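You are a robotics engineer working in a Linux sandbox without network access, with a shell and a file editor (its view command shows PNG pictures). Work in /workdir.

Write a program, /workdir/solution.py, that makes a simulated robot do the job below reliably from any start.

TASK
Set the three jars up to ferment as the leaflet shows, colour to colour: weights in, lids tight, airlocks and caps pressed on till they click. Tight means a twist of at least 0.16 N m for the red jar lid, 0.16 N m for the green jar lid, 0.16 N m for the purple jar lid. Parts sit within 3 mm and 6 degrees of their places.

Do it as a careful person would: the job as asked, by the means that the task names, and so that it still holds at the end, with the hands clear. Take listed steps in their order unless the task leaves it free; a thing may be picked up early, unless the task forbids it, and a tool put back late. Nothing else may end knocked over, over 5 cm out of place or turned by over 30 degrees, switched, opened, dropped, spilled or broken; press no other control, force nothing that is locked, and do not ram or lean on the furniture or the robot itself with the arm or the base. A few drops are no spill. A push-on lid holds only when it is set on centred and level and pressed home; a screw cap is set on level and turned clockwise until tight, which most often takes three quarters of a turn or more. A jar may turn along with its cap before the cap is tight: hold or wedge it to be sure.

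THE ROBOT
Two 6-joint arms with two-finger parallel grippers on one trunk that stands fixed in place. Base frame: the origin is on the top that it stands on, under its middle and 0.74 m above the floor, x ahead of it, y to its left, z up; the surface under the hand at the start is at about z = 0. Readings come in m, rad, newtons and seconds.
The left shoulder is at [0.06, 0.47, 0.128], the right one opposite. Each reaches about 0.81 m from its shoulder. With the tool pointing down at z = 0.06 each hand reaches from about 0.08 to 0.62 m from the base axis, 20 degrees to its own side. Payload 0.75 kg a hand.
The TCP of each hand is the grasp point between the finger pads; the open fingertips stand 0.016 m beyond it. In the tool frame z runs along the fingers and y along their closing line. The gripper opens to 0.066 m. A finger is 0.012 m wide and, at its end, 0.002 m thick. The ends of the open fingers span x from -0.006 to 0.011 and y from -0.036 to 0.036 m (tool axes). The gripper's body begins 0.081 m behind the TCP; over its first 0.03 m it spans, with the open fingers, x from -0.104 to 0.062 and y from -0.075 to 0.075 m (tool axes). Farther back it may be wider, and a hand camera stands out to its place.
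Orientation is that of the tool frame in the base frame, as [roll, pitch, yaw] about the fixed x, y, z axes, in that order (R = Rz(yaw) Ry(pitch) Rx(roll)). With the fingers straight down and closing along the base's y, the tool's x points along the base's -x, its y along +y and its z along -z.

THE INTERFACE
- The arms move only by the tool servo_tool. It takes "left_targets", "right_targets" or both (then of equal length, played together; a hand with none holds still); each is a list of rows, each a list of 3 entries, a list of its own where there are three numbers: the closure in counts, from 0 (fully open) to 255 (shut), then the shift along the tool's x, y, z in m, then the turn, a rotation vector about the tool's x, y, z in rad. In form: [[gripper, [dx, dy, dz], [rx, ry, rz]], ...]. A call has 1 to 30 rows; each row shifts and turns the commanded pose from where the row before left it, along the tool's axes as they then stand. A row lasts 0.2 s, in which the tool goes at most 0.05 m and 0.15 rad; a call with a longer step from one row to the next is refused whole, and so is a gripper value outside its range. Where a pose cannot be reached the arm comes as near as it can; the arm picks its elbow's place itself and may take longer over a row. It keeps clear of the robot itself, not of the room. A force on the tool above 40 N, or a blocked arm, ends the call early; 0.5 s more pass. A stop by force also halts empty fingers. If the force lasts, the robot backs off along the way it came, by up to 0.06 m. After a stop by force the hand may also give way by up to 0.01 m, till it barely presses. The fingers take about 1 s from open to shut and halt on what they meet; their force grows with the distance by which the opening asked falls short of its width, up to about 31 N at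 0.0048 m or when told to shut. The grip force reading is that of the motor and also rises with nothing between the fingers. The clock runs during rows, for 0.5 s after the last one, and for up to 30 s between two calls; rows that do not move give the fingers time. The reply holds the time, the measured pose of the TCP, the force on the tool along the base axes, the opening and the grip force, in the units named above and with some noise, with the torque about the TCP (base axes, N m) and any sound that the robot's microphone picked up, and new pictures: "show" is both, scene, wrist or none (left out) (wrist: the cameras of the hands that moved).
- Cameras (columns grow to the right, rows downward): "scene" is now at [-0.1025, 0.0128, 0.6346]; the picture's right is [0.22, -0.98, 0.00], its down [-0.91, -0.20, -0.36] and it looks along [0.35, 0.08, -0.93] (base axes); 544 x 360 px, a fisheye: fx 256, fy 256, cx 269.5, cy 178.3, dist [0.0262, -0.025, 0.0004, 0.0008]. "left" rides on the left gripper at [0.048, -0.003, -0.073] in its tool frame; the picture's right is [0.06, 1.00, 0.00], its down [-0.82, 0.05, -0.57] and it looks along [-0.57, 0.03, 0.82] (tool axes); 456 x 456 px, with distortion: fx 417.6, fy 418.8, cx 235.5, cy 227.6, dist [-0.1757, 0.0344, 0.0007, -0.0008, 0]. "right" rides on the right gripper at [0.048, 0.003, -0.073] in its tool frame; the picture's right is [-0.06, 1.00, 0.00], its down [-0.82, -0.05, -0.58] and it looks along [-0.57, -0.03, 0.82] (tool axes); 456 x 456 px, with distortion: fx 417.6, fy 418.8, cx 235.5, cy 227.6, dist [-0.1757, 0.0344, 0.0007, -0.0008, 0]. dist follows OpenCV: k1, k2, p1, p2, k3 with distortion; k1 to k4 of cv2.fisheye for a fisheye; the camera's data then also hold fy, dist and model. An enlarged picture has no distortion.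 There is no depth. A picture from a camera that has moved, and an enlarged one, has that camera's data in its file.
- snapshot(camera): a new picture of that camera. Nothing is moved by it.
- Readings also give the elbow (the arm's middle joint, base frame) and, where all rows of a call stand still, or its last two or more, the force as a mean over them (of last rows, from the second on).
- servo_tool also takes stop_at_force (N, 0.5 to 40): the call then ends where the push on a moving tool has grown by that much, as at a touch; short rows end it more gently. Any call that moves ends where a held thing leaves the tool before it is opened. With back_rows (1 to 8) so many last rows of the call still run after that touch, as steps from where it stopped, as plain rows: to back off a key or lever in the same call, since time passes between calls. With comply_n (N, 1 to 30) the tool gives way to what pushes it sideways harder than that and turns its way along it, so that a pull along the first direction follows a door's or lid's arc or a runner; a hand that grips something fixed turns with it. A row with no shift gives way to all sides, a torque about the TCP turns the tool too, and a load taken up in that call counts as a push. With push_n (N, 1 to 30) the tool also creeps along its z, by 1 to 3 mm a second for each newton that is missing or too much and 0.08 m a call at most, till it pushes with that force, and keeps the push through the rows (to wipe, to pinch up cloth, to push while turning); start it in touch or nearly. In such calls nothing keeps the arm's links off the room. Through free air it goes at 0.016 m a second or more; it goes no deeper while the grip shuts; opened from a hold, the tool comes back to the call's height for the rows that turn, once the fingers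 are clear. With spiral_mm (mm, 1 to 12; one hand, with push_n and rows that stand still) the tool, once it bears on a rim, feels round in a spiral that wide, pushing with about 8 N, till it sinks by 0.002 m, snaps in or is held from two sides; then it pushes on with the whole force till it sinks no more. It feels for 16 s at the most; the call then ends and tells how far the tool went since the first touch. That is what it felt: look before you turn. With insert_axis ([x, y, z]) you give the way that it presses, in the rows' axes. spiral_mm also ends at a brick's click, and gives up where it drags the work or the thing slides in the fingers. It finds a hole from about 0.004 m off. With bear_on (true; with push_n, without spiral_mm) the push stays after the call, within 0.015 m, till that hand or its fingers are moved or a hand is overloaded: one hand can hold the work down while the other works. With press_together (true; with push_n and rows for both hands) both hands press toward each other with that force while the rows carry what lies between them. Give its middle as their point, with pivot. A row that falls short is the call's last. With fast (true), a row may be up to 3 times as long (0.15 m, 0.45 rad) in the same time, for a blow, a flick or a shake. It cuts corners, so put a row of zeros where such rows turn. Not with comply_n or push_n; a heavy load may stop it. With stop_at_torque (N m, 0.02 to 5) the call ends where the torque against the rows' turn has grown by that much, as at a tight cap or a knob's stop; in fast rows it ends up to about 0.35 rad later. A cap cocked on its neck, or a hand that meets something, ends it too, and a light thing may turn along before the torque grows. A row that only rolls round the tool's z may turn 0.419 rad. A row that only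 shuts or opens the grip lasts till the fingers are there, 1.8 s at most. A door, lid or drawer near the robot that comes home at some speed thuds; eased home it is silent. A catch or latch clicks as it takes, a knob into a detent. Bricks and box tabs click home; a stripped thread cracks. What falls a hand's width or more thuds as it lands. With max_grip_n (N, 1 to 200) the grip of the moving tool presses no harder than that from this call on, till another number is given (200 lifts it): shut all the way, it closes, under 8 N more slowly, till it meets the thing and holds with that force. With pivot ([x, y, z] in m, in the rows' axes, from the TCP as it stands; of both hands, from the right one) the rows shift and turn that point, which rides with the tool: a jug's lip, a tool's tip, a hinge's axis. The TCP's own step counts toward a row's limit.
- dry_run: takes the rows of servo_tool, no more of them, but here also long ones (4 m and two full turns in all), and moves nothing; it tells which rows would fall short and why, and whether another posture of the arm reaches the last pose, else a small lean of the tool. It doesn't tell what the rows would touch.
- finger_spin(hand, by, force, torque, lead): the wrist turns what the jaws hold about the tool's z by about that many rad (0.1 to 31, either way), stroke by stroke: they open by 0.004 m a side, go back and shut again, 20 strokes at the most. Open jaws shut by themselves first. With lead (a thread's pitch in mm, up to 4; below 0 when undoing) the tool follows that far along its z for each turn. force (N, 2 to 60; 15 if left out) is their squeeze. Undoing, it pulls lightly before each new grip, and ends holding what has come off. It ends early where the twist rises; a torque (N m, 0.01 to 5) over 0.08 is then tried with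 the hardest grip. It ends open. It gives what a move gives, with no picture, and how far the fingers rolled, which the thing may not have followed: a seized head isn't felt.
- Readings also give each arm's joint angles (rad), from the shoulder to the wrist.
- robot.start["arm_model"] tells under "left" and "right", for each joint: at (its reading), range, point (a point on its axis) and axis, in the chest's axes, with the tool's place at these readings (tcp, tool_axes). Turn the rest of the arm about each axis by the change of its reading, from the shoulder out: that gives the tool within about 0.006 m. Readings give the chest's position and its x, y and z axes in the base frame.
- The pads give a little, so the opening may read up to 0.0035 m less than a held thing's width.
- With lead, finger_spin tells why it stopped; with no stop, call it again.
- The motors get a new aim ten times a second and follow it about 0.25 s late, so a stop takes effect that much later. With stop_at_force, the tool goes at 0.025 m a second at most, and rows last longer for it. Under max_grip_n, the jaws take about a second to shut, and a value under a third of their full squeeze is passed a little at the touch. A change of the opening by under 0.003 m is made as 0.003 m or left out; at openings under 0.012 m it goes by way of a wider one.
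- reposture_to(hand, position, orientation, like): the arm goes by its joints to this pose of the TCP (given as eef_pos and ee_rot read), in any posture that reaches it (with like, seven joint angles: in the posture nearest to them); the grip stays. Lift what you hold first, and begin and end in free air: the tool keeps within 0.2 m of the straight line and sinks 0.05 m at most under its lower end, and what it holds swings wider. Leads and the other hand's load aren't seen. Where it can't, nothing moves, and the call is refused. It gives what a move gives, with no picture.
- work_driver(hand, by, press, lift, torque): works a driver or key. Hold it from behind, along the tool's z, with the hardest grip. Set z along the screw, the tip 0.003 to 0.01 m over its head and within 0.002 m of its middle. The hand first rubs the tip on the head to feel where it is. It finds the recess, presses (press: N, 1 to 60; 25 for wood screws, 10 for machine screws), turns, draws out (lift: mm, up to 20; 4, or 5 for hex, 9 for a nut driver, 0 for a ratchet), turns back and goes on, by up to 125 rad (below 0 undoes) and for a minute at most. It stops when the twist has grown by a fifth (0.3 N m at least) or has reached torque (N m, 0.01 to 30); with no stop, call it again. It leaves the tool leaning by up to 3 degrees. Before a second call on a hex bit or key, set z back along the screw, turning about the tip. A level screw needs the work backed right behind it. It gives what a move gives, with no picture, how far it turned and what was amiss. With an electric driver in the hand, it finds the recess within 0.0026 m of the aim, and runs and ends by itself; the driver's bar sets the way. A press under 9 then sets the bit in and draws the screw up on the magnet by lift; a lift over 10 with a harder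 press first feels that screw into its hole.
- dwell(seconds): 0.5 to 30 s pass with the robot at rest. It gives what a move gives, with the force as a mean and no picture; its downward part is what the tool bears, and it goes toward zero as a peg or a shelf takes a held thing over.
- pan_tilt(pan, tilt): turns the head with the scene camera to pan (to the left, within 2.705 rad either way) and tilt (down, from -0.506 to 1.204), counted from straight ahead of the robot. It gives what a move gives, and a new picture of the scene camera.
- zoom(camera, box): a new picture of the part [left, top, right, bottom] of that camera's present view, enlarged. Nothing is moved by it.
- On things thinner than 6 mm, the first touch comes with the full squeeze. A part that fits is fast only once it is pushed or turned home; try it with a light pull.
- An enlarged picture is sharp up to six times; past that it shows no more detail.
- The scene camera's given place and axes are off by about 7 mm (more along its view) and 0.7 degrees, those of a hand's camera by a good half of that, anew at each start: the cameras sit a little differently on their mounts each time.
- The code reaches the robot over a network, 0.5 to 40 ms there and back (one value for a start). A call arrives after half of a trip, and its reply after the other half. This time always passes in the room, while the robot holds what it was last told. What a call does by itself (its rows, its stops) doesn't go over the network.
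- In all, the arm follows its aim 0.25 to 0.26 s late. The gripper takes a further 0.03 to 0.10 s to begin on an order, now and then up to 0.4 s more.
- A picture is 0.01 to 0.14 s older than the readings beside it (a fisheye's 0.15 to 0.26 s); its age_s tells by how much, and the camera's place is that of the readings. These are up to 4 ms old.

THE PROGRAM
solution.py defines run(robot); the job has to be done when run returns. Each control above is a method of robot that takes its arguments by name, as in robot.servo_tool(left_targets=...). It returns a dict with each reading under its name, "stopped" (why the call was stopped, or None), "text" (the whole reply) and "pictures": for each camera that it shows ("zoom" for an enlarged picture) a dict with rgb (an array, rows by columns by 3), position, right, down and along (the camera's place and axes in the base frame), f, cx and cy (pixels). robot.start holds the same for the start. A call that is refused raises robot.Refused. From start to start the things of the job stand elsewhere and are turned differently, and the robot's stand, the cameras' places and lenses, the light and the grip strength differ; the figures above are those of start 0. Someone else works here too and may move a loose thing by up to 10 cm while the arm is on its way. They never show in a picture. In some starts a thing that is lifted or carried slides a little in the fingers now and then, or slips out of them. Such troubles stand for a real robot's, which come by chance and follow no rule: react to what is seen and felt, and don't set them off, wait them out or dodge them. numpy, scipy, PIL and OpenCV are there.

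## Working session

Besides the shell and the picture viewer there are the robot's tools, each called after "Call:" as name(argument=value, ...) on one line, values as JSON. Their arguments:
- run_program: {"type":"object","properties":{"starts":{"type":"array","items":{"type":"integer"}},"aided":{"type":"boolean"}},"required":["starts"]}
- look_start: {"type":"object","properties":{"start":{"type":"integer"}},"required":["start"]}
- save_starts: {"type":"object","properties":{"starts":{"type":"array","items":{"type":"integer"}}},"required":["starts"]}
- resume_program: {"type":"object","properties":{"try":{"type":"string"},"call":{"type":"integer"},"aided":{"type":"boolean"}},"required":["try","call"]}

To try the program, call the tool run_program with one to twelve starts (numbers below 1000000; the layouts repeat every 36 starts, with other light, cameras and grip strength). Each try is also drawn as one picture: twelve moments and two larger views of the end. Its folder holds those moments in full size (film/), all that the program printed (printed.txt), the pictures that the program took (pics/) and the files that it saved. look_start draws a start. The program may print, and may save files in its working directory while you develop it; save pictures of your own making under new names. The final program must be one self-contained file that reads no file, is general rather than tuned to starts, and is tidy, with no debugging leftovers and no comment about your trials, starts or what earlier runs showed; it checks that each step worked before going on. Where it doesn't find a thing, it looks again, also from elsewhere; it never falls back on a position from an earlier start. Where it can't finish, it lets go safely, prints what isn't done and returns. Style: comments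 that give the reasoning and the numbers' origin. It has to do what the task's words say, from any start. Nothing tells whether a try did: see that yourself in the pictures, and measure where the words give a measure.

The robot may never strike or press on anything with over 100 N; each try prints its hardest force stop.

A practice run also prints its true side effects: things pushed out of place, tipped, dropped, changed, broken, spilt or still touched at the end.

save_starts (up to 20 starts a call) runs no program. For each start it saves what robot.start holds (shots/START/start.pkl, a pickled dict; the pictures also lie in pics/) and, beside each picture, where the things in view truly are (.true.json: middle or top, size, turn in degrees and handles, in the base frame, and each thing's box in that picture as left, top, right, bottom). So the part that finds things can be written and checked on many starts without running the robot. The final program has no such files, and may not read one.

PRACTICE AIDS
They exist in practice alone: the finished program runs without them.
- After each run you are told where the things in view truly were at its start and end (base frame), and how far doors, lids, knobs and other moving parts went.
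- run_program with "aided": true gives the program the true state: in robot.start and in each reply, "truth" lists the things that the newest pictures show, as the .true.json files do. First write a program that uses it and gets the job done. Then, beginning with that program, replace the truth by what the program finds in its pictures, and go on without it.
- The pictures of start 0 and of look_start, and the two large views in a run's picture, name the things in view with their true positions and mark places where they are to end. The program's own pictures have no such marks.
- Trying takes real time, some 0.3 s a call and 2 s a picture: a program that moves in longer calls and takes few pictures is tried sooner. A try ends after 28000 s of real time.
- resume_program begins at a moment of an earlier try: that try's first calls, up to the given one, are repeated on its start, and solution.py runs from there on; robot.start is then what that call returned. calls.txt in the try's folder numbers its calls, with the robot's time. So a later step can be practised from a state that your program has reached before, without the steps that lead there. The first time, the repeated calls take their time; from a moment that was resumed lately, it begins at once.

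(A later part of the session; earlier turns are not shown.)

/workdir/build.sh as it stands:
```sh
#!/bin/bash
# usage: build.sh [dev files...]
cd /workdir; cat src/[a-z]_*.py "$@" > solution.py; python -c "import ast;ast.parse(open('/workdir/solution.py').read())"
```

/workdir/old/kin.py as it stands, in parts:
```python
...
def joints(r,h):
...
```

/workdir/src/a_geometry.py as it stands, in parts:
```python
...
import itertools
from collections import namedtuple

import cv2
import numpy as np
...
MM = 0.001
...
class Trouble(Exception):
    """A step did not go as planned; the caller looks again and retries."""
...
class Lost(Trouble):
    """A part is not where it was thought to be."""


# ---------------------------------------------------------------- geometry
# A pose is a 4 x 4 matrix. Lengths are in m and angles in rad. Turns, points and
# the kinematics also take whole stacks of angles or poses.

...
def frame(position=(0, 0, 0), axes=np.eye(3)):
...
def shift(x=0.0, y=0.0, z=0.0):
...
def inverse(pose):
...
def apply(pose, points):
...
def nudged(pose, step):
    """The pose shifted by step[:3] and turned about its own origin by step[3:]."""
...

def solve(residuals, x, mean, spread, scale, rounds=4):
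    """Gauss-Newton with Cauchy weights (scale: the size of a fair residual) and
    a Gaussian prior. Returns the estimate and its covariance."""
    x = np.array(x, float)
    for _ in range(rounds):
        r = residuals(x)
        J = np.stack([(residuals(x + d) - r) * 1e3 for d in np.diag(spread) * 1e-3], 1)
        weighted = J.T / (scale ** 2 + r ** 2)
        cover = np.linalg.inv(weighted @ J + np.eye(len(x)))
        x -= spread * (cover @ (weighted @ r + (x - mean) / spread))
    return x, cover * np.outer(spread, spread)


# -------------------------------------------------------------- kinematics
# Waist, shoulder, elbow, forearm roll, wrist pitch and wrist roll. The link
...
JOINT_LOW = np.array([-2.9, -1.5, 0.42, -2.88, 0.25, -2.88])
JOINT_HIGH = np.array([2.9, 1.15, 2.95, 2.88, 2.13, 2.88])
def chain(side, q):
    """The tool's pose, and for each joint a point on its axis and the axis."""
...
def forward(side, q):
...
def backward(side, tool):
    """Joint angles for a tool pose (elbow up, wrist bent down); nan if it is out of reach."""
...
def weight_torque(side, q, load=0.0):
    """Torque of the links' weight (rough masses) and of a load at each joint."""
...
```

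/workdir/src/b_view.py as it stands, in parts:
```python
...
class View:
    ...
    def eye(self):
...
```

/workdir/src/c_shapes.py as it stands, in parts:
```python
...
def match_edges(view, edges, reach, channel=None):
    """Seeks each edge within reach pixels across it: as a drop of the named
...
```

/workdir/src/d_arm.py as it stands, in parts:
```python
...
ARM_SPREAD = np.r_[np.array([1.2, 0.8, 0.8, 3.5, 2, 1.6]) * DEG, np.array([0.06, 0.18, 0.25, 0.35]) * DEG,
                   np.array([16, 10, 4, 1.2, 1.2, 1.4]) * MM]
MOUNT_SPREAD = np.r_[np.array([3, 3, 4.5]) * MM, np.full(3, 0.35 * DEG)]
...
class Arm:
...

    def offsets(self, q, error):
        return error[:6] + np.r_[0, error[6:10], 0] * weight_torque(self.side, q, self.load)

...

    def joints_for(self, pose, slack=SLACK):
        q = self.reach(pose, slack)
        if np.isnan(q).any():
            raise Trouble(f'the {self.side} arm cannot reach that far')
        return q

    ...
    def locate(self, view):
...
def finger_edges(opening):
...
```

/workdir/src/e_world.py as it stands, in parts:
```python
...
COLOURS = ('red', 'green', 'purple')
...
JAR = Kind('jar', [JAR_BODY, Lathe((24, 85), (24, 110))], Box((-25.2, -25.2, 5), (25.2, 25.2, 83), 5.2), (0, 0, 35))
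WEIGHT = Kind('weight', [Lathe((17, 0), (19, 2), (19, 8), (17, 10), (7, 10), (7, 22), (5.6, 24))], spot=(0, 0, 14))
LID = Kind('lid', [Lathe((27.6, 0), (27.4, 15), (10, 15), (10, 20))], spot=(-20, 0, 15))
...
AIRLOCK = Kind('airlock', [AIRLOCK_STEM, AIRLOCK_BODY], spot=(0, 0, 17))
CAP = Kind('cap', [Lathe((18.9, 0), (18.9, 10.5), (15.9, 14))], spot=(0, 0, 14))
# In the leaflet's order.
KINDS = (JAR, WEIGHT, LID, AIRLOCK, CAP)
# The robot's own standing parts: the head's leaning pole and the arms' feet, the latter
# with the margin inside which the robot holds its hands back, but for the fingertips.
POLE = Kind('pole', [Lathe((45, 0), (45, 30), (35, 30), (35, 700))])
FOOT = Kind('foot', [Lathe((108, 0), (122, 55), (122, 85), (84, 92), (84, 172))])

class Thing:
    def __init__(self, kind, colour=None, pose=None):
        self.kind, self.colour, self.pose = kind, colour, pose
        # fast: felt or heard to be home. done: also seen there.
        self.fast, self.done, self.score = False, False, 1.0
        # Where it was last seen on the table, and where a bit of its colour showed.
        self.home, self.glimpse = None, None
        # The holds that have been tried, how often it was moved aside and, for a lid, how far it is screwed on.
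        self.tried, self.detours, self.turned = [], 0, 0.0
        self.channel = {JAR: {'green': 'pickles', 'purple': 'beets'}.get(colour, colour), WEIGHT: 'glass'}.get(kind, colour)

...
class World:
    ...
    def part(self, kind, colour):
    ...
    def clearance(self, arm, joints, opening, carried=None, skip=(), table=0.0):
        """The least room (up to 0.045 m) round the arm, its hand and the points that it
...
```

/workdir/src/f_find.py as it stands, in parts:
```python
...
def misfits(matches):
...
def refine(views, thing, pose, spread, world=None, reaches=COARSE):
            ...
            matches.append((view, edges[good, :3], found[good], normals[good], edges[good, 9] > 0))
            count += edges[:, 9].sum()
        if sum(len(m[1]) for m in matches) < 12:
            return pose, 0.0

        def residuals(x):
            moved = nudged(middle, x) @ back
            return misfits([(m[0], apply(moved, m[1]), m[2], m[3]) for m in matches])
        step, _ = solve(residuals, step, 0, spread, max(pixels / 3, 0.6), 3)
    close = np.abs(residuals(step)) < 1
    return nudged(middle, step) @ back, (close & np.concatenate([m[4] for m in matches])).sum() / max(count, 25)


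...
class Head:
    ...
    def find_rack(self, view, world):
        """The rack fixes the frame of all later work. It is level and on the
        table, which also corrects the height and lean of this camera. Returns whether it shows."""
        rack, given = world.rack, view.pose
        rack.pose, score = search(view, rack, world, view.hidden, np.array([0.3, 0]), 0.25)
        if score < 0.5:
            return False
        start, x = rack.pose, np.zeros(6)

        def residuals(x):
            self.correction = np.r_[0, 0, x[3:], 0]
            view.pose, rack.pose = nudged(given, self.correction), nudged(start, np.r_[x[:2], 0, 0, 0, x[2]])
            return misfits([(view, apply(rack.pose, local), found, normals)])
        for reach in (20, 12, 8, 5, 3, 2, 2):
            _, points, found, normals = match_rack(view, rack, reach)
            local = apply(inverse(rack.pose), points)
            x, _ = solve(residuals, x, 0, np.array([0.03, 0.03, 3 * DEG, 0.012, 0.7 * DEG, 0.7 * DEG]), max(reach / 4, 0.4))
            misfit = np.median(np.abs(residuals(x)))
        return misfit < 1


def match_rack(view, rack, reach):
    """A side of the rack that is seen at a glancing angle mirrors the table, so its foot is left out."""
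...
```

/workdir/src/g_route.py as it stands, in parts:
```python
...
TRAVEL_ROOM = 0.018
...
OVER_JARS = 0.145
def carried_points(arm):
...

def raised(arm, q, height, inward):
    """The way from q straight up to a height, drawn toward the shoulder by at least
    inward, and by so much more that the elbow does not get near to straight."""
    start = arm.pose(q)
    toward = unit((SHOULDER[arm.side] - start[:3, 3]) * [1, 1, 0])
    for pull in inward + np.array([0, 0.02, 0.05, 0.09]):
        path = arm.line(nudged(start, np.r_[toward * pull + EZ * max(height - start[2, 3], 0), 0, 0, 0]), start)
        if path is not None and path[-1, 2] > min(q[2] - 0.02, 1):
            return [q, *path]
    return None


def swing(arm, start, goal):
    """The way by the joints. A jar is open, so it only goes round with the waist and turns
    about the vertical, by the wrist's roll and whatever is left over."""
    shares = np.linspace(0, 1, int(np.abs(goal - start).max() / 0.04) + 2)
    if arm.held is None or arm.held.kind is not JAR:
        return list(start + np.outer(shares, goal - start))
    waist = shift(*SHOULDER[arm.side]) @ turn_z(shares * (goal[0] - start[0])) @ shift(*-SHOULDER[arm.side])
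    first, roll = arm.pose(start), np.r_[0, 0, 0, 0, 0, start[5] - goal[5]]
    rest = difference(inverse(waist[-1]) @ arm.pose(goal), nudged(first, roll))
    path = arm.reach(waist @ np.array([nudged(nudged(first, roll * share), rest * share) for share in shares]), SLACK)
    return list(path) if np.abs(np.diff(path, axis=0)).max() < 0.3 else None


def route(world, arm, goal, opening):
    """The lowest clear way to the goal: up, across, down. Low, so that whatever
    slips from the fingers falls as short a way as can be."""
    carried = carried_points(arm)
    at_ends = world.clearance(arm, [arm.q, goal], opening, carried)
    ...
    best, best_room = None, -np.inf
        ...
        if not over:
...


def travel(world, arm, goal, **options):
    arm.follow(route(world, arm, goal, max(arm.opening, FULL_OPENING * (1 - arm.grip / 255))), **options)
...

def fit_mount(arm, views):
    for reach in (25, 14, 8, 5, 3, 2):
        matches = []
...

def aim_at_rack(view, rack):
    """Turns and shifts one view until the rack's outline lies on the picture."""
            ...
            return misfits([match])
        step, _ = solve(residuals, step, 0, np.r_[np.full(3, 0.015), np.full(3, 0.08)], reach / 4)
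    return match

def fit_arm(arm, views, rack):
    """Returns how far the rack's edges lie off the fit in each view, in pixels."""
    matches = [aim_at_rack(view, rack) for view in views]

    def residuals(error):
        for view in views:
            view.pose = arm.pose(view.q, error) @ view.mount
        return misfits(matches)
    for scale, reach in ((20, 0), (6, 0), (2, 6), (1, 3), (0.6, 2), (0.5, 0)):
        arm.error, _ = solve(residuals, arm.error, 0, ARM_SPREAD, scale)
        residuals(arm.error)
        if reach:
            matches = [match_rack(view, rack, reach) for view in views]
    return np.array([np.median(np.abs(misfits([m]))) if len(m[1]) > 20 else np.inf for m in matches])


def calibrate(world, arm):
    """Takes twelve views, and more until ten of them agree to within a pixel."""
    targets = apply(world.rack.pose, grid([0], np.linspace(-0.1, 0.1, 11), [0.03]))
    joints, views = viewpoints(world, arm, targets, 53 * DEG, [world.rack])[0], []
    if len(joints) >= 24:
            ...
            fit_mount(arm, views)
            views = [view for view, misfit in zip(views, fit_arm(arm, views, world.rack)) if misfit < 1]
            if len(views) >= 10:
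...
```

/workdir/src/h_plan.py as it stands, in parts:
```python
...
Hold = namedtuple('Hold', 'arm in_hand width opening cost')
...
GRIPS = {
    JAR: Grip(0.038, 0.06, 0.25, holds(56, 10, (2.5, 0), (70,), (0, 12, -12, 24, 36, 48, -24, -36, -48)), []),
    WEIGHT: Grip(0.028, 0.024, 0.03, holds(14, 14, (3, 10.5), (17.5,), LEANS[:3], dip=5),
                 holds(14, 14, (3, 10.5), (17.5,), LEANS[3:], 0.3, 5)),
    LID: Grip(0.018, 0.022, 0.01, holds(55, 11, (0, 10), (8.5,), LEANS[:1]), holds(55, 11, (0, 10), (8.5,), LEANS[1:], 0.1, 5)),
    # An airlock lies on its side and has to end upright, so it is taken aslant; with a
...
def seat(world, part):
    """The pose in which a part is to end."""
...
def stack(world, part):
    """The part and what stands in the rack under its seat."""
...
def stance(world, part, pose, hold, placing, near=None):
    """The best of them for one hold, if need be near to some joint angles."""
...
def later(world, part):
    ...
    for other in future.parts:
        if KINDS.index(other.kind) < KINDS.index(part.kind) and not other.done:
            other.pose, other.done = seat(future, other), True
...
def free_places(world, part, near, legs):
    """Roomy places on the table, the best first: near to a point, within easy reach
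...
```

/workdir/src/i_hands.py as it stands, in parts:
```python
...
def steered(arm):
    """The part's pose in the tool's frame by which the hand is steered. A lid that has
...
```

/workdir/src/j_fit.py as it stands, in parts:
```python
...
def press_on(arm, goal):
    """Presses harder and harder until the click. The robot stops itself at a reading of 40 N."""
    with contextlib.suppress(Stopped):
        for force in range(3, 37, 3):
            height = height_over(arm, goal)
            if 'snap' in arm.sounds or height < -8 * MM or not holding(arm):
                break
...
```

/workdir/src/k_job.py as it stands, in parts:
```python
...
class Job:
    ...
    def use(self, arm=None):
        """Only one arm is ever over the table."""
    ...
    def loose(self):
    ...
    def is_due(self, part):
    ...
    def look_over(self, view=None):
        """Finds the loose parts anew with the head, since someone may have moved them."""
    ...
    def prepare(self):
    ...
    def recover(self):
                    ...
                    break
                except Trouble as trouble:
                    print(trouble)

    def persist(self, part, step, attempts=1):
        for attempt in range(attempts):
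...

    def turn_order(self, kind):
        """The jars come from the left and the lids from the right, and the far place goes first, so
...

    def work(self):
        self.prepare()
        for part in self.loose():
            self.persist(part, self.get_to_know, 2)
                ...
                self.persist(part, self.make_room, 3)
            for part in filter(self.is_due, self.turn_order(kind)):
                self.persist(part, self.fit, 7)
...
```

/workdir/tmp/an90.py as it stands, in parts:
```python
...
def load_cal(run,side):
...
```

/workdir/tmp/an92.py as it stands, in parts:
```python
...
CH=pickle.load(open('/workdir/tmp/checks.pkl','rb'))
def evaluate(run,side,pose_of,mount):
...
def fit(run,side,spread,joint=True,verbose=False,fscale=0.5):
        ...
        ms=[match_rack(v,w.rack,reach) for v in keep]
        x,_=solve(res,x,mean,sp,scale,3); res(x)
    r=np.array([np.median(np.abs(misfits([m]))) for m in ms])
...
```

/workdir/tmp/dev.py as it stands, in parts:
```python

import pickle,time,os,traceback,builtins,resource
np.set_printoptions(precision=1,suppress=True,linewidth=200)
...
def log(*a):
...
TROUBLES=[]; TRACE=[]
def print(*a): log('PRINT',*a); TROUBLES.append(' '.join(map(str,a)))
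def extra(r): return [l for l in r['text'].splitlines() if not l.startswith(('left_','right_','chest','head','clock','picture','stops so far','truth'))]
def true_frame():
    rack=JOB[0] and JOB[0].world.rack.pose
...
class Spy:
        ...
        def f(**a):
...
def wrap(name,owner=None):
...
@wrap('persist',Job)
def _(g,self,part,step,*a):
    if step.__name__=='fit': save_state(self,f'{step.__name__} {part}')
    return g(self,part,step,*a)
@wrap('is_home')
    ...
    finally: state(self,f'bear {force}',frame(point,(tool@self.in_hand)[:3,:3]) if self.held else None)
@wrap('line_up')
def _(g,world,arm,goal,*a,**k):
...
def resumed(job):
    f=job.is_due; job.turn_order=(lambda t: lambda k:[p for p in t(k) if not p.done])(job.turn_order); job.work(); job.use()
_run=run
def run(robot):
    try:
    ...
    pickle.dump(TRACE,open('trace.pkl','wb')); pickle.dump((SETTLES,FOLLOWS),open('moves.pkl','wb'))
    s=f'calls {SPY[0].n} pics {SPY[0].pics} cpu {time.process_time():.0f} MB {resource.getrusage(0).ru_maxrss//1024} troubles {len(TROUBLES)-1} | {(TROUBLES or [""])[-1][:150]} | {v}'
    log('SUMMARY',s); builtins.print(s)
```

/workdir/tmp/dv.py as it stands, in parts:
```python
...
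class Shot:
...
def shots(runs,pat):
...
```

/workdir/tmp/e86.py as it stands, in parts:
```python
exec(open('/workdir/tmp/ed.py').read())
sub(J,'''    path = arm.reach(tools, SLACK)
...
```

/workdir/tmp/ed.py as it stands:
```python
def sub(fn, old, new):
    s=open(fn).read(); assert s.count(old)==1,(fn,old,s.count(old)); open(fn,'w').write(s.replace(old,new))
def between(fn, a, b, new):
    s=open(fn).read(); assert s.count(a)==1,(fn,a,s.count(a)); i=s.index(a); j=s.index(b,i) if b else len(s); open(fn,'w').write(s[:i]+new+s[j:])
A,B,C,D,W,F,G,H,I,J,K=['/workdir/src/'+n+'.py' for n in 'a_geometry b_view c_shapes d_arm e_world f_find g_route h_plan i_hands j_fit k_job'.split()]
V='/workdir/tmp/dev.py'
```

```bash
cd /workdir && cat > tmp/e1.py <<'EOF'
exec(open('/workdir/tmp/ed.py').read())
between(G,'def fit_mount(arm, views):','def aim_at_rack','''def match_fingers(view, mount, reach):
    """As match_rack, with a copy of the view that is set in the tool's frame."""
    view, edges = copy.copy(view), finger_edges(view.opening)
    view.pose, view.hidden = nudged(view.given_mount, mount), np.zeros_like(view.hidden)
    found, normals, steps = match_edges(view, edges, reach, 'dark')
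    return view, edges[steps > 0.3, :3], found[steps > 0.3], normals[steps > 0.3]


def finger_misfits(mount, matches):
    for view, *_ in matches:
        view.pose = nudged(view.given_mount, mount)
    return misfits(matches)


def fit_mount(arm, views):
    """A first fit by the fingers alone. Returns their edges as found."""
    for reach in (25, 14, 8, 5, 3, 2):
        matches = [match_fingers(view, arm.mount, reach) for view in views]
        arm.mount = solve(partial(finger_misfits, matches=matches), arm.mount, MOUNT_SPREAD, max(reach / 3, 0.4))
    for view in views:
        arm.locate(view)
    return matches


''')
between(G,'def fit_arm(arm, views, rack):','def calibrate','''def fit_arm(arm, views, rack):
    """The fingers are too near to tell a shift of the camera from a turn, so its mount is
    fitted again along with the joints. Returns how far the rack lies off in each view, in pixels."""
    on_fingers = fit_mount(arm, views)
    matches, errors = [aim_at_rack(view, rack) for view in views], np.r_[arm.error, arm.mount]

    def residuals(x):
        arm.error, arm.mount = x[:-6], x[-6:]
        for view in views:
            view.pose = arm.pose(view.q) @ nudged(view.given_mount, arm.mount)
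        return np.r_[misfits(matches), finger_misfits(arm.mount, on_fingers) / 2]
    for scale, reach in ((20, 0), (6, 0), (2, 6), (1, 3), (0.6, 2), (0.5, 0)):
        errors = solve(residuals, errors, np.r_[ARM_SPREAD, MOUNT_SPREAD], scale)
        residuals(errors)
        if reach:
            matches = [match_rack(view, rack, reach) for view in views]
    return np.array([np.median(np.abs(misfits([m]))) if len(m[1]) > 20 else np.inf for m in matches])


''')
sub(G,'            fit_mount(arm, views)\n            views = [view','            views = [view')
sub(G,'step, _ = solve(residuals, step, 0, np.r_','step = solve(residuals, step, np.r_')
sub(F,'step, _ = solve(residuals, step, 0, spread','step = solve(residuals, step, spread')
sub(F,'x, _ = solve(residuals, x, 0, np.array','x = solve(residuals, x, np.array')
between(A,'def solve(','# -------------------------------------------------------------- kinematics','''def solve(residuals, x, spread, scale, rounds=4):
    """Gauss-Newton from x, with Cauchy weights (scale: the size of a fair
    residual) and a Gaussian prior of the given spread about zero."""
    for _ in range(rounds):
        r = residuals(x)
        J = np.stack([(residuals(x + d) - r) * 1e3 for d in np.diag(spread) * 1e-3], 1)
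        weighted = J.T / (scale ** 2 + r ** 2)
        x = x - spread * np.linalg.solve(weighted @ J + np.eye(len(x)), weighted @ r + x / spread)
    return x


''')
sub(A,'from collections import namedtuple\n','from collections import namedtuple\nfrom functools import partial\n')
between(D,'    def offsets(self, q, error):','    def joints_for','''    def offsets(self, q):
        return self.error[:6] + np.r_[0, self.error[6:10], 0] * weight_torque(self.side, q, self.load)

    def pose(self, q=None):
        q = self.q if q is None else q
        return shift(*self.error[10:13]) @ forward(self.side, q + self.offsets(q)) @ shift(*self.error[13:])

    def reach(self, poses, slack=0.0):
        """Joint angles for each pose; nan where they would leave their ranges by more than slack."""
        q = backward(self.side, shift(*-self.error[10:13]) @ poses @ shift(*-self.error[13:]))
        q = q - self.offsets(q)
        return np.where(((q >= JOINT_LOW - slack) & (q <= JOINT_HIGH + slack)).all(-1, keepdims=True), q, np.nan)

''')
between(G,'def route(world, arm, goal, opening):','def travel(','''def level_ways(arm, goal, heights):
    """Up, across and down, the lowest first, so that whatever slips from the fingers falls a short way."""
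    for height, inward in sorted(itertools.product(heights, (0, 0.06, 0.14, 0.22)), key=lambda c: c[0] + 1.5 * c[1]):
        up, down = raised(arm, arm.q, height, inward), raised(arm, goal, height, inward)
        over = up and down and swing(arm, up[-1], down[-1])
        if over:
            yield up + over[1:-1] + down[::-1]


def arched_ways(arm, goal, heights, spare):
    """For where no level way is clear: each end rises in the manner that suits it best, and
    in between the shoulder lifts the hand in ever wider arches, with the other joints varied."""
    up, down = (max(filter(None, [[q], *(raised(arm, q, *manner) for manner in itertools.product(heights, (0, -0.06, 0.06)))]),
                    key=lambda way: min(spare(way), 0) + 0.03 * min(arm.pose(way[-1])[2, 3], 0.3)) for q in (arm.q, goal))
    shares, random = np.linspace(0, 1, 40)[1:-1], np.random.default_rng(0)
    for size in np.linspace(0, 1, 60):
        arch = size * random.normal((0, -0.5, 0, 0, 0, 0), (0.15, 0.3, 0.4, 0.3, 0.5, 0.3))
        over = up[-1] + np.outer(shares, down[-1] - up[-1]) + np.outer(np.sin(np.pi * shares), arch)
        yield up + list(np.clip(over, JOINT_LOW, JOINT_HIGH)) + down[::-1]


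def route(world, arm, goal, opening):
    """The first way to the goal that is clear, or else the one that lacks the least room."""
    carried = carried_points(arm)
    at_ends = world.clearance(arm, [arm.q, goal], opening, carried)
    ends = np.array([arm.pose()[:3, 3], arm.pose(goal)[:3, 3]])

    def spare(path):
        # Near its ends the way can have no more room than the ends have, the less so straight over them.
        gone = np.linalg.norm((arm.pose(np.array(path))[:, None, :3, 3] - ends) * (0.3, 0.3, 0.12), axis=2)
        needed = np.minimum((at_ends - 2 * MM + gone).min(1), TRAVEL_ROOM)
        return (world.clearance(arm, path, opening, carried) - needed).min()
    lowest = ends[:, 2].min()
    if carried is None and np.linalg.norm(ends[1] - ends[0]) > 0.08:
        lowest = max(lowest, OVER_JARS)
    heights = np.arange(lowest, max(lowest + 0.01, 0.36), 0.02)
    ways, best, best_room = level_ways(arm, goal, heights), None, -0.012
    if not holds_jar(arm):
        ways = itertools.chain(ways, arched_ways(arm, goal, heights, spare))
    for path in ways:
        room = spare(path)
        if room >= 0:
            return path[1:]
        if room > best_room:
            best, best_room = path[1:], room + 1 * MM
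    if best is None:
        raise Trouble(f'no clear way for the {arm.side} arm')
    return best


''')
sub(G,'    if arm.held is None or arm.held.kind is not JAR:\n','    if not holds_jar(arm):\n')
sub(G,'def raised(arm, q,','''def holds_jar(arm):
    return arm.held is not None and arm.held.kind is JAR


def raised(arm, q,''')
EOF
python tmp/e1.py && sed -i 's/x,_=solve(res,x,mean,sp,scale,3)/x=solve(res,x,sp,scale,3)/' tmp/an92.py && cat > tmp/an97.py <<'EOF'
import sys; args=sys.argv[1:]; sys.argv=sys.argv[:1]
exec(open('/workdir/tmp/an92.py').read())
E=[]
for run in CH:
    for side in args:
        if len(CH[run][side])<10: continue
        w,arm,views=load_cal(run,side); arm.error=np.zeros(16); arm.mount=np.zeros(6); arm.load=0
        t=time.time(); r=fit_arm(arm,views,w.rack)
        def po(q,l): arm.load=l; return arm.pose(q)
        ev=evaluate(run,side,po,arm.mount); E.append(ev); print(run,side,np.round(r*10),ev,'%.1fs'%(time.time()-t),arm.error[13:]/MM)
print('mean',np.nanmean(E,0),'max',np.nanmax(E,0))
EOF
export OMP_NUM_THREADS=1 OPENBLAS_NUM_THREADS=1; (timeout 560 python tmp/an97.py left > tmp/o1.txt 2>&1 &  timeout 560 python tmp/an97.py right > tmp/o2.txt 2>&1; wait); cat tmp/o1.txt tmp/o2.txt | sed 's/  */ /g'
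```

```text
035_0 left [2. 3. 2. 3. 2. 5. 3. 1. 2. 3. 2. 2.] [1.03 0.82 1.11 0.9 1. 0.31] 4.2s [-0.27 -0.45 2.17]
035_10 left [1. 2. 2. 6. 3. 3. 2. 3. 2. 1. 3. 2.] [0.83 1.41 1.11 1.57 1.04 0.85] 3.4s [-0.12 -0.04 1.97]
035_2 left [3. 7. 2. 3. 2. 3. 1. 2. 3. 2. 3. 3.] [0.93 1.63 0.87 1.53 nan nan] 3.9s [-0.21 -0.05 1.24]
035_3 left [2. 3. 3. 2. 3. 4. 1. 3. 2. 3. 1. 4.] [1.68 2.07 1.33 1.03 1.03 0.29] 3.5s [-0.15 -0.45 1.52]
035_34 left [3. 2. 2. 2. 2. 1. 3. 4. 1. 1. 2. 2.] [1.08 1.3 1.06 1.06 1.1 0.3 ] 3.5s [-0.92 -0.24 1.02]
035_4 left [1. 1. 2. 4. 1. 2. 3. 1. 1. 2. 4. 2.] [1.01 1.14 0.97 0.92 nan nan] 3.5s [-0.34 0.26 2.1 ]
035_6 left [4. 2. 3. 2. 2. 2. 2. 1. 3. 1. 3. 3.] [1.99 1.64 1.88 0.88 0.74 0.52] 4.2s [-1.07 0.83 1.68]
035_8 left [ 5. 2. 8. 4. 2. inf 2. 1. 1. 2. 4. 2.] [1.51 1.17 1.25 0.82 1.53 1.1 ] 5.3s [-0.39 -0.29 1.99]
035_9 left [1. 2. 2. 1. 1. 3. 2. 3. 2. 3. 1. 2.] [1.09 1.43 0.89 1.23 nan nan] 4.4s [-0.86 -0.24 1.61]
036_10 left [2. 2. 1. 2. 2. 3. 1. 2. 2. 2. 4. 2.] [1.11 1.37 1.23 1.37 1.05 0.79] 5.1s [-0.39 -0.06 2. ]
036_11 left [2. 2. 1. 1. 3. 2. 1. 1. 3. 1. 1. 3.] [1.23 1.75 1.31 1.22 1.03 0.9 ] 4.6s [-0.31 0.16 1.7 ]
036_14 left [4. 2. 2. 3. 2. 3. 3. 1. 2. 3. 2. 1.] [2.02 1.58 1.32 1.43 0.68 1.18] 5.2s [-0.6 0.37 1.8 ]
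036_19 left [4. 3. 2. 1. 2. 3. 3. 5. 3. 3. 2. 2.] [1.7 1.22 1.5 1.07 1.28 0.86] 5.1s [-0.31 0.56 1.64]
036_21 left [2. 2. 2. 8. 1. 1. 5. 3. 4. 3. 2. 3.] [1.13 1.03 1.59 1.07 1.52 0.39] 4.5s [-0.57 -0.71 0.97]
036_22 left [2. 2. 1. 2. 1. 2. 3. 1. 1. 1. 4. 3.] [1.54 1.25 1.15 0.8 0.67 0.63] 4.6s [-0.15 0.37 1.41]
036_25 left [ 2. 2. 1. 1. 1. 3. 1. inf 2. 1. 1. 1.] [1.02 1.21 0.66 1.01 0.45 0.63] 4.3s [-0.41 0.06 2.02]
036_3 left [2. 3. 4. 2. 4. 3. 3. 3. 2. 3. 4. 4.] [1.21 1.94 1.33 0.92 1.16 0.36] 4.6s [0.06 0. 1.6 ]
036_5 left [2. 2. 1. 2. 5. 4. 2. 1. 1. 3. 1. 2.] [0.84 1.55 1.32 1.16 1.54 0.44] 5.2s [ 0.11 -0.16 2.45]
036_8 left [2. 2. 4. 7. 2. 7. 2. 2. 2. 2. 2. 4.] [1.73 1.11 1.45 0.99 1.63 0.62] 4.4s [-0.75 -0.14 2.94]
mean [1.3 1.4 1.23 1.1 1.09 0.64] max [2.02 2.07 1.88 1.57 1.63 1.18]
035_0 right [1. 2. 2. 2. 1. 1. 1. 5. 3. 4. 4. 2.] [1.01 1.38 0.71 1.34 1.18 0.71] 4.1s [ 1.14 0.28 -1.29]
035_10 right [2. 2. 1. 3. 3. 3. 1. 2. 1. 2. 2. 2.] [0.83 0.47 0.33 0.29 0.73 0.35] 3.8s [-0.05 -0.11 1.52]
035_2 right [1. 2. 1. 1. 2. 1. 1. 1. 1. 3. 3. 1.] [0.93 0.99 1.02 1.47 0.79 0.44] 3.7s [0.02 0.5 1.62]
035_3 right [1. 1. 4. 1. 1. 2. 1. 1. 2. 1. 2. 2.] [0.97 2.15 1.02 0.93 0.63 0.41] 3.5s [-0.04 0.44 -0.08]
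035_34 right [2. 1. 1. 1. 1. 2. 2. 1. 2. 1. 4. 3.] [0.83 0.39 1.11 0.13 0.87 0.62] 3.7s [-0.72 -0.47 2.24]
035_4 right [ 3. 4. 1. inf 3. 2. 2. 4. 2. 1. 2. 1.] [1.33 2.05 0.81 1.02 1.01 0.42] 3.4s [-0.36 0.32 0.68]
035_6 right [2. 1. 1. 4. 1. 2. 3. 2. 2. 1. 2. 3.] [0.57 0.9 0.68 0.48 0.9 0.48] 3.3s [-0.18 -0.18 2.12]
035_8 right [3. 4. 1. 2. 2. 2. 2. 3. 2. 3. 3. 2.] [1.27 1.34 0.93 1.34 0.89 0.68] 5.2s [ 0.04 -0.43 1.84]
035_9 right [1. 2. 5. 1. 2. 3. 2. 2. 2. 3. 2. 4.] [0.84 0.9 1.19 1.39 1.49 0.52] 4.6s [-0.03 -0.69 1.36]
036_10 right [2. 1. 2. 3. 2. 4. 3. 3. 1. 2. 2. 3.] [1.36 0.53 0.57 0.53 0.73 0.53] 5.0s [-0.39 -0.26 1.2 ]
036_11 right [3. 2. 3. 2. 1. 5. 1. 2. 1. 1. 4. 2.] [1.2 0.98 1.29 1.17 0.92 0.47] 4.1s [-0.49 0.68 1.18]
036_14 right [3. 2. 2. 2. 1. 3. 2. 2. 4. 1. 3. 3.] [1.23 1.14 0.77 0.94 0.64 0.69] 4.5s [ 0.26 -0.2 -0.06]
036_19 right [2. 1. 3. 2. 3. 2. 3. 4. 2. 3. 2. 2.] [0.76 1.63 0.61 0.63 0.73 0.48] 3.8s [ 0.84 0.3 -0.15]
036_21 right [5. 2. 3. 3. 4. 2. 2. 1. 3. 1. 3. 2.] [1.17 1.2 0.91 1.17 0.73 0.54] 4.2s [-0.18 -0.08 1. ]
036_22 right [2. 3. 3. 1. 2. 4. 2. 2. 2. 2. 2. 2.] [1.17 0.87 0.73 1.13 0.96 0.63] 4.8s [-0.15 0.51 1.7 ]
036_25 right [2. 1. 3. 6. 2. 2. 1. 2. 2. 1. 2. 3.] [0.74 0.91 1.29 1.48 1.14 0.72] 4.9s [-0.07 -0.03 2.31]
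036_3 right [1. 1. 2. 2. 2. 1. 2. 2. 1. 3. 1. 5.] [0.87 0.82 0.72 0.96 0.84 0.42] 4.0s [0.1 0.16 0.67]
036_5 right [2. 2. 1. 1. 2. 3. 1. 1. 3. 1. 5. 2.] [0.94 1.26 0.68 1.06 0.96 0.67] 4.9s [0.07 0.55 0.36]
036_8 right [2. 3. 1. 2. 2. 3. 4. 2. 1. 2. 3. 4.] [1.22 1.14 0.9 1.42 0.61 0.74] 4.5s [-0.04 -0.31 2.76]
mean [1.01 1.11 0.86 1. 0.88 0.55] max [1.36 2.15 1.29 1.48 1.49 0.74]
```

```bash
cd /workdir && cat > tmp/e2.py <<'EOF'
exec(open('/workdir/tmp/ed.py').read())
sub(W,"""KINDS = (JAR, WEIGHT, LID, AIRLOCK, CAP)
""","""KINDS = (JAR, WEIGHT, LID, AIRLOCK, CAP)
# Within a step the far place goes first, as seen from the side on which such parts mostly lie, so
# that little has to pass over a finished one. The middle airlock needs room at its sides.
TURNS = [(kind, COLOURS[i]) for kind, order in zip(KINDS, ((2, 1, 0), (2, 1, 0), (0, 1, 2), (1, 0, 2), (0, 1, 2))) for i in order]
""")
sub(W,"""        self.channel = {JAR:""","""        self.turn = TURNS.index((kind, colour)) if kind in KINDS else None
        self.channel = {JAR:""")
sub(H,"if KINDS.index(other.kind) < KINDS.index(part.kind) and not other.done:","if other.turn < part.turn and not other.done:")
between(K,"    def turn_order(self, kind):","    def work(self):","")
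sub(K,"filter(self.is_due, self.turn_order(kind))","filter(self.is_due, [world.part(*turn) for turn in TURNS if turn[0] is kind])")
sub(K,"    def work(self):\n","    def work(self):\n        world = self.world\n")
sub(J,"""    \"\"\"Presses harder and harder until the click. The robot stops itself at a reading of 40 N.\"\"\"
""","""    \"\"\"Presses harder and harder until the click. The robot stops itself at a reading of 40 N.
    A cap may slide its own height up the fingers before it wedges between them.\"\"\"
    slide = (15 if arm.held.kind is CAP else 8) * MM
""")
sub(J,"height < -8 * MM or not holding","height < -slide or not holding")
EOF
python tmp/e2.py && cat > tmp/an98.py <<'EOF'
exec(open('/workdir/tmp/dv.py').read())
def test(s,goal=None):
    w,arm=s.world,s.arm; arm.hold=Hold(arm,*arm.hold[1:]); part=arm.held
    try:
        if goal is None: tool=stance(w,part,seat(w,part),arm.hold._replace(in_hand=steered(arm)),True); rise=GRIPS[part.kind].rise
        else:
            pose=next(free_places(w,part,part.home[:3,3],[[arm.hold]]))[0]; tool=stance(w,part,pose,arm.hold._replace(in_hand=steered(arm)),True); rise=0.018
        q=arm.joints_for(shift(z=rise)@tool)
    except Trouble as e: return
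    N[0]=0; t=time.time()
    try: path=np.array(route(w,arm,q,arm.opening))
    except Trouble as e: print(s.name,part,e,'%.1fs'%(time.time()-t)); return
    c=w.clearance(arm,path,arm.opening,carried_points(arm)); P=arm.pose(path)[:,:3,3]; ends=P[[0,-1]]
    gone=np.linalg.norm((P[:,None]-ends)*(0.3,0.3,0.12),axis=2); at=w.clearance(arm,[arm.q,q],arm.opening,carried_points(arm))
    sp=(c-np.minimum((at-2*MM+gone).min(1),TRAVEL_ROOM)).min()
    ALL.append((sp,time.time()-t,N[0],P[:,2].max()-ends[:,2].max()))
    if sp<0 or N[0] or goal: print(s.name,part,'arched',N[0],'spare %.0f min %.0f ends %.0f %.0f top %.0f n %d'%(sp/MM,c.min()/MM,*at/MM,P[:,2].max()/MM,len(path)),'%.1fs'%(time.time()-t))
N=[0];ALL=[]; _aw=arched_ways
def arched_ways(*a):
    for p in _aw(*a): N[0]+=1; yield p
test(Shot('036_10',99),1)
for s in shots(sys.argv[1],r'\] +hold '):
    if s.arm.held is not None and s.arm.pose()[2,3]<0.11 and (s.arm.pose()@s.arm.in_hand)[2,3]<0.06 and np.abs(apply(inverse(s.world.rack.pose),(s.arm.pose()@s.arm.in_hand)[:3,3])[:2]-0).dot([1,0])>0.02: test(s)
A=np.array(ALL); print(len(A),'neg',(A[:,0]<0).sum(),'time',A[:,1].mean(),A[:,1].max(),'arched',(A[:,2]>0).sum(),'over ends',np.percentile(A[:,3],[10,50,90,100])/MM)
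EOF
export OMP_NUM_THREADS=1 OPENBLAS_NUM_THREADS=1; timeout 560 python tmp/an98.py 036
```

```text
036_10/99 purple airlock arched 60 spare 0 min 3 ends 4 18 top 501 n 73 10.5s
036_10/99 purple airlock arched 60 spare 0 min 3 ends 4 8 top 452 n 60 9.2s
036_11/11 green jar arched 0 spare -4 min -6 ends -7 10 top 137 n 47 2.7s
036_11/21 weight for the purple jar arched 1 spare 1 min 2 ends 11 2 top 303 n 64 4.0s
036_11/94 green cap arched 60 spare -0 min 10 ends 13 10 top 295 n 63 6.6s
036_11/99 purple cap arched 1 spare 0 min 10 ends 15 10 top 313 n 64 3.4s
036_19/101 red airlock arched 60 spare 1 min 8 ends 8 8 top 318 n 72 7.3s
036_19/113 purple airlock arched 1 spare 2 min 8 ends 13 8 top 315 n 73 3.2s
036_21/92 red cap arched 1 spare 2 min 10 ends 21 10 top 301 n 62 3.1s
036_3/77 red airlock arched 60 spare 0 min 8 ends 8 8 top 312 n 73 7.2s
036_3/104 green cap arched 60 spare 2 min -5 ends -6 10 top 311 n 64 5.7s
036_8/49 green lid arched 60 spare 0 min -5 ends -5 6 top 312 n 76 6.5s
172 neg 2 time 0.9250803492790045 10.493353843688965 arched 11 over ends [ 14.47  28.15  84.83 451.24]
```

```bash
cd /workdir && cat > tmp/e3.py <<'EOF'
exec(open('/workdir/tmp/ed.py').read())
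between(K,"    def persist(self, part, step, attempts=1):","def run(robot):",'''    def persist(self, step, part, attempts, look_first=False):
        """After each trouble the hands are freed and the table is looked over before the step is tried again."""
        for attempt in range(attempts):
            try:
                if attempt or look_first:
                    self.look_over()
                return step(part)
            except FAULTS as trouble:
                print(f'{part}: {trouble}')
                self.recover()

    def work(self):
        self.prepare()
        for part in self.loose():
            self.persist(self.get_to_know, part, 2)
        for kind in KINDS:
            for part in self.loose():
                self.persist(self.make_room, part, 3)
            for part in sorted(self.loose(), key=lambda part: part.turn):
                if part.kind is kind and self.is_due(part):
                    self.persist(self.fit, part, 7, look_first=True)
                    if kind is JAR and part.pose is None:
                        raise Trouble(f'the {part} is missing, and the arms might knock it over')


''')
sub(K,"""                except Trouble as trouble:
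                    print(trouble)""","""                except FAULTS as trouble:
                    print(trouble)""")
sub(K,"""    except Trouble as trouble:
        print(trouble)
        job.recover()""","""    except FAULTS as trouble:
        print(trouble)
        job.recover()""")
sub(K,"""    except Trouble as trouble:
        print(trouble)
    print('Not done""","""    except FAULTS as trouble:
        print(trouble)
    print('Not done""")
sub(A,'''    """A part is not where it was thought to be."""
''','''    """A part is not where it was thought to be."""


# A picture or a search that yields nothing can leave a calculation without data: that is a trouble too.
FAULTS = (Trouble, ValueError, IndexError, cv2.error)
''')
sub(V,"def _(g,self,part,step,*a):","def _(g,self,step,part,*a,**k):")
sub(V,"return g(self,part,step,*a)","return g(self,step,part,*a,**k)")
sub(V,"    f=job.is_due; job.turn_order=(lambda t: lambda k:[p for p in t(k) if not p.done])(job.turn_order); job.work(); job.use()","    job.work(); job.use()")
sub(V,"def print(*a): log('PRINT',*a);","def print(*a):\n    if sys.exc_info()[1] is not None and not isinstance(sys.exc_info()[1],Trouble): log('FAULT',' < '.join(f'{f.name}:{f.lineno}' for f in traceback.extract_tb(sys.exc_info()[2])[::-1][:8])); FAULTED.append(1)\n    log('PRINT',*a);")
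sub(V,"import pickle,time,os,","FAULTED=[]\nimport sys,pickle,time,os,")
sub(V,"troubles {len(TROUBLES)-1} |","troubles {len(TROUBLES)-1} faults {len(FAULTED)} |")
sub(V,"""'picture','stops so far','truth'))]""","""'picture','stops so far','truth','left joints allow','right joints allow'))]""")
sub(V,"@wrap('line_up')","""@wrap('arched_ways')
def _(g,arm,*a):
    log('  arched',arm.side,arm.held); return g(arm,*a)
@wrap('line_up')""")
EOF
python tmp/e3.py && ./build.sh tmp/dev.py && export OMP_NUM_THREADS=1 OPENBLAS_NUM_THREADS=1 && cat tmp/smoke.py | head -50 && (timeout 500 python tmp/smoke.py 20 2>&1 | tail -8 & timeout 500 python tmp/smoke.py 18 2>&1 | tail -8; wait)
```

```text
# runs solution.py offline on a layout with stubs for seeing: smoke.py START
import sys,os,pickle,tempfile,json
S=int(sys.argv[1]); os.chdir(tempfile.mkdtemp()); here=os.getcwd()
exec(compile(open('/workdir/solution.py').read(),'solution.py','exec')); exec(open('/workdir/tmp/fake.py').read())
L=pickle.load(open(f'/workdir/runs/012_start{S}/log.pkl','rb'))
r=Fake(L['start']); _rep=r.reply; W=[0]; tiles=itertools.cycle(L['tiles'])
def rep():
    x=_rep(); x['pictures']={h:L['start']['pictures'][h] for h in SHOULDER}
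    for h in SHOULDER:
        if r.w[h]<0.001: x[h+'_width']=W[0]
        x[h+'_wrist_torque']=[0,0,0.4 if JOB[0] and any(a.held and a.held.turned>9 for a in JOB[0].arms) else 0]
    x['text']='heard: snap' if B[0] else ''; B[0]=0; return x
r.reply=rep; B=[0]; TW=[0]
_st=r.servo_tool
def st(**k):
    x=_st(**k)
    if 'stop_at_torque' in k:
        TW[0]+=1
        if TW[0]%5==0: x['stopped']='torque'
    return x
r.servo_tool=st
r.pan_tilt=lambda **k: L['scene']; r.zoom=lambda **k: next(tiles)
_pk=pick
def pick(world,part,hold): W[0]=hold.width; return _pk(world,part,hold)
_bd=Arm.bear_down
def bd(s,t,p,f): B[0]=f>8; _bd(s,t,p,0)
Arm.bear_down=bd
_prep=Job.prepare
def prep(self):
    global refine,survey,sight,support,see_on_seat,find_in_hand
    _prep(self)
    refine=lambda views,thing,pose,*a,**k:(pose,1.0)
    sight=lambda world,views,part,*a,**k: part.pose
    see_on_seat=lambda w,v,p:p.pose; find_in_hand=lambda v,p,b,d:(b,0.7)
    support=lambda view,kind,pose,steps,gap: np.zeros(len(steps))+0.7
    Head.map=lambda s:None; survey=lambda v,w,things,*a:{t:1 for t in things if t.pose is not None}
Job.prepare=prep
calibrate=lambda *a: None
shot=lambda *a,**k:''
Arm.lag=lambda s,q,way: np.zeros(6)
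run(r); builtins.print(here+'/log.txt')
calls 831 pics 832 cpu 134 MB 319 troubles 21 faults 21 | Not done: red airlock, green airlock, purple airlock, red cap, green cap, purple cap | rJ[108 -24 -10] gJ[-66 396 -10] pJ[-191  170  -10] rW[ 12 129 -84] gW[156 -19 -84] pW[ 34 -91 -84] rL[-307 -403  -97] gL[ 190 -463  -97] pL[ 119 -373  -97] rA[-333 -300 -120] gA[ 103 -648 -124] pA[  76 -237 -134] rC[-338 -314 -181] gC[ -37 -856 -181] pC[ 307 -256 -181]
/tmp/tmp610u64l7/log.txt
calls 832 pics 833 cpu 143 MB 332 troubles 21 faults 21 | Not done: red airlock, green airlock, purple airlock, red cap, green cap, purple cap | rJ[-62 255 -10] gJ[ 43 315 -10] pJ[-303  222  -10] rW[ -20 -131  -84] gW[-123  -86  -84] pW[120 -40 -84] rL[  12 -599  -97] gL[-151 -444  -97] pL[ 111 -134  -97] rA[ 142 -323 -134] gA[-172 -771 -134] pA[ 366 -289 -134] rC[ -89 -630 -181] gC[ 177 -676 -181] pC[ 258 -476 -181]
/tmp/tmpng9hmdqj/log.txt
```

```bash
cd /workdir && grep -h -A1 FAULT /tmp/tmp610u64l7/log.txt | head -6 | cut -c1-220; grep -n "def press_on" -A16 solution.py
```

```text
[392 797] FAULT __init__:738 < line_up:1790 < _:2421 < <lambda>:2335 < enter:1825 < fit:2179 < persist:2207
[392 797] PRINT green airlock: (<__main__.Kind object at 0x7f8182ec1260>, None) is not in list
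--
[412 839] FAULT __init__:738 < line_up:1790 < _:2421 < <lambda>:2335 < enter:1825 < fit:2179 < persist:2207
[412 839] PRINT green airlock: (<__main__.Kind object at 0x7f8182ec1260>, None) is not in list
--
1842:def press_on(arm, goal):
1843-    """Presses harder and harder until the click. The robot stops itself at a reading of 40 N.
1844-    A cap may slide its own height up the fingers before it wedges between them."""
1845-    slide = (15 if arm.held.kind is CAP else 8) * MM
1846-    with contextlib.suppress(Stopped):
1847-        for force in range(3, 37, 3):
1848-            height = height_over(arm, goal)
1849-            if 'snap' in arm.sounds or height < -slide or not holding(arm):
1850-                break
1851-            arm.bear_down(shift(z=height) @ goal @ inverse(arm.in_hand), goal[:3, 3], force)
1852-        arm.ease()
1853-    if 'snap' not in arm.sounds:
1854-        raise Trouble(f'the {arm.held} did not click')
1855-
1856-
1857-# A lid goes down its thread by this much a radian, and by this much in all.
1858-THREAD_LEAD, THREAD_DEPTH = 3.8 * MM / (2 * np.pi), 6.5 * MM
```

```bash
cd /workdir && python - <<'EOF'
exec(open('/workdir/tmp/ed.py').read())
sub(W,"if kind in KINDS else None","if (kind, colour) in TURNS else None")
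EOF
./build.sh tmp/dev.py && export OMP_NUM_THREADS=1 OPENBLAS_NUM_THREADS=1 && (timeout 550 python tmp/smoke.py 20 2>&1 | tail -8 | cut -c1-150 & timeout 550 python tmp/smoke.py 18 2>&1 | tail -8 | cut -c1-150; wait)
```

```text
calls 521 pics 522 cpu 70 MB 317 troubles 0 faults 0 | All three jars are set up. | rJ[-62 255 -10] gJ[ 43 315 -10] pJ[-303  222  -10] rW[ -20 -131  -
/tmp/tmp9knyvgdr/log.txt
calls 1061 pics 1062 cpu 141 MB 361 troubles 7 faults 0 | Not done: red cap | rJ[108 -24 -10] gJ[-66 396 -10] pJ[-191  170  -10] rW[ 12 129 -84] gW[15
/tmp/tmpayenq6lh/log.txt
```

```bash
cd /workdir && grep -h "PRINT\|detour\|pick\|====" /tmp/tmpayenq6lh/log.txt | cut -c1-130 | sed 's/  */ /g' | head -90
```

```text
[61 163] ======== fit purple jar (state 61) cpu 31
[62 169] pick purple jar right tilt 12 open 66 h 62 cost 0.3 cpu 31
[84 204] ======== fit green jar (state 84) cpu 31
[85 208] pick green jar left tilt 12 open 66 h 62 cost 0.6 cpu 31
[106 242] ======== fit red jar (state 106) cpu 32
[107 246] pick red jar left tilt 12 open 66 h 62 cost 0.4 cpu 32
[128 279] ======== fit weight for the purple jar (state 128) cpu 40
[129 283] pick weight for the purple jar right tilt 0 open 28 h 20 cost 0.1 cpu 40
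[151 315] ======== fit weight for the green jar (state 151) cpu 41
[152 319] pick weight for the green jar left tilt 12 open 28 h 21 cost 0.6 cpu 41
[174 351] ======== fit weight for the red jar (state 174) cpu 42
[175 355] pick weight for the red jar left tilt 0 open 28 h 20 cost 0.2 cpu 42
[197 386] ======== fit red lid (state 197) cpu 48
[198 390] detour red lid to [140. -20. 10.]
[198 390] pick red lid right tilt -24 open 66 h 14 cost 1.0 cpu 48
[213 419] pick red lid left tilt 0 open 66 h 11 cost 0.4 cpu 51
[268 537] ======== fit green lid (state 268) cpu 52
[269 541] pick green lid right tilt 0 open 66 h 11 cost 2.0 cpu 52
[322 649] ======== fit purple lid (state 322) cpu 53
[323 655] pick purple lid right tilt 0 open 66 h 11 cost 0.4 cpu 53
[377 768] ======== fit green airlock (state 377) cpu 54
[378 772] pick green airlock right tilt -52 open 45 h 61 cost 1.8 cpu 55
[402 809] ======== fit red airlock (state 402) cpu 56
[404 816] pick red airlock right tilt -60 open 45 h 49 cost 2.6 cpu 56
[428 852] ======== fit purple airlock (state 428) cpu 57
[430 860] detour purple airlock to [ 220. -180. 16.]
[430 860] pick purple airlock right tilt -75 open 45 h 49 cost 0.8 cpu 59
[446 885] pick purple airlock right tilt -52 open 45 h 49 cost 0.8 cpu 60
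[469 916] ======== fit red cap (state 469) cpu 60
[546 1140] PRINT red cap: the red cap is nowhere to be seen
[624 1366] PRINT red cap: the red cap is nowhere to be seen
[702 1592] PRINT red cap: the red cap is nowhere to be seen
[780 1818] PRINT red cap: the red cap is nowhere to be seen
[858 2044] PRINT red cap: the red cap is nowhere to be seen
[936 2271] PRINT red cap: the red cap is nowhere to be seen
[1014 2497] PRINT red cap: the red cap is nowhere to be seen
[1015 2499] ======== fit green cap (state 1015) cpu 139
[1016 2503] pick green cap right tilt -24 open 51 h 12 cost 1.1 cpu 139
[1038 2534] ======== fit purple cap (state 1038) cpu 140
[1039 2538] pick purple cap right tilt 0 open 51 h 11 cost 0.5 cpu 141
[1061 2573] PRINT Not done: red cap
```

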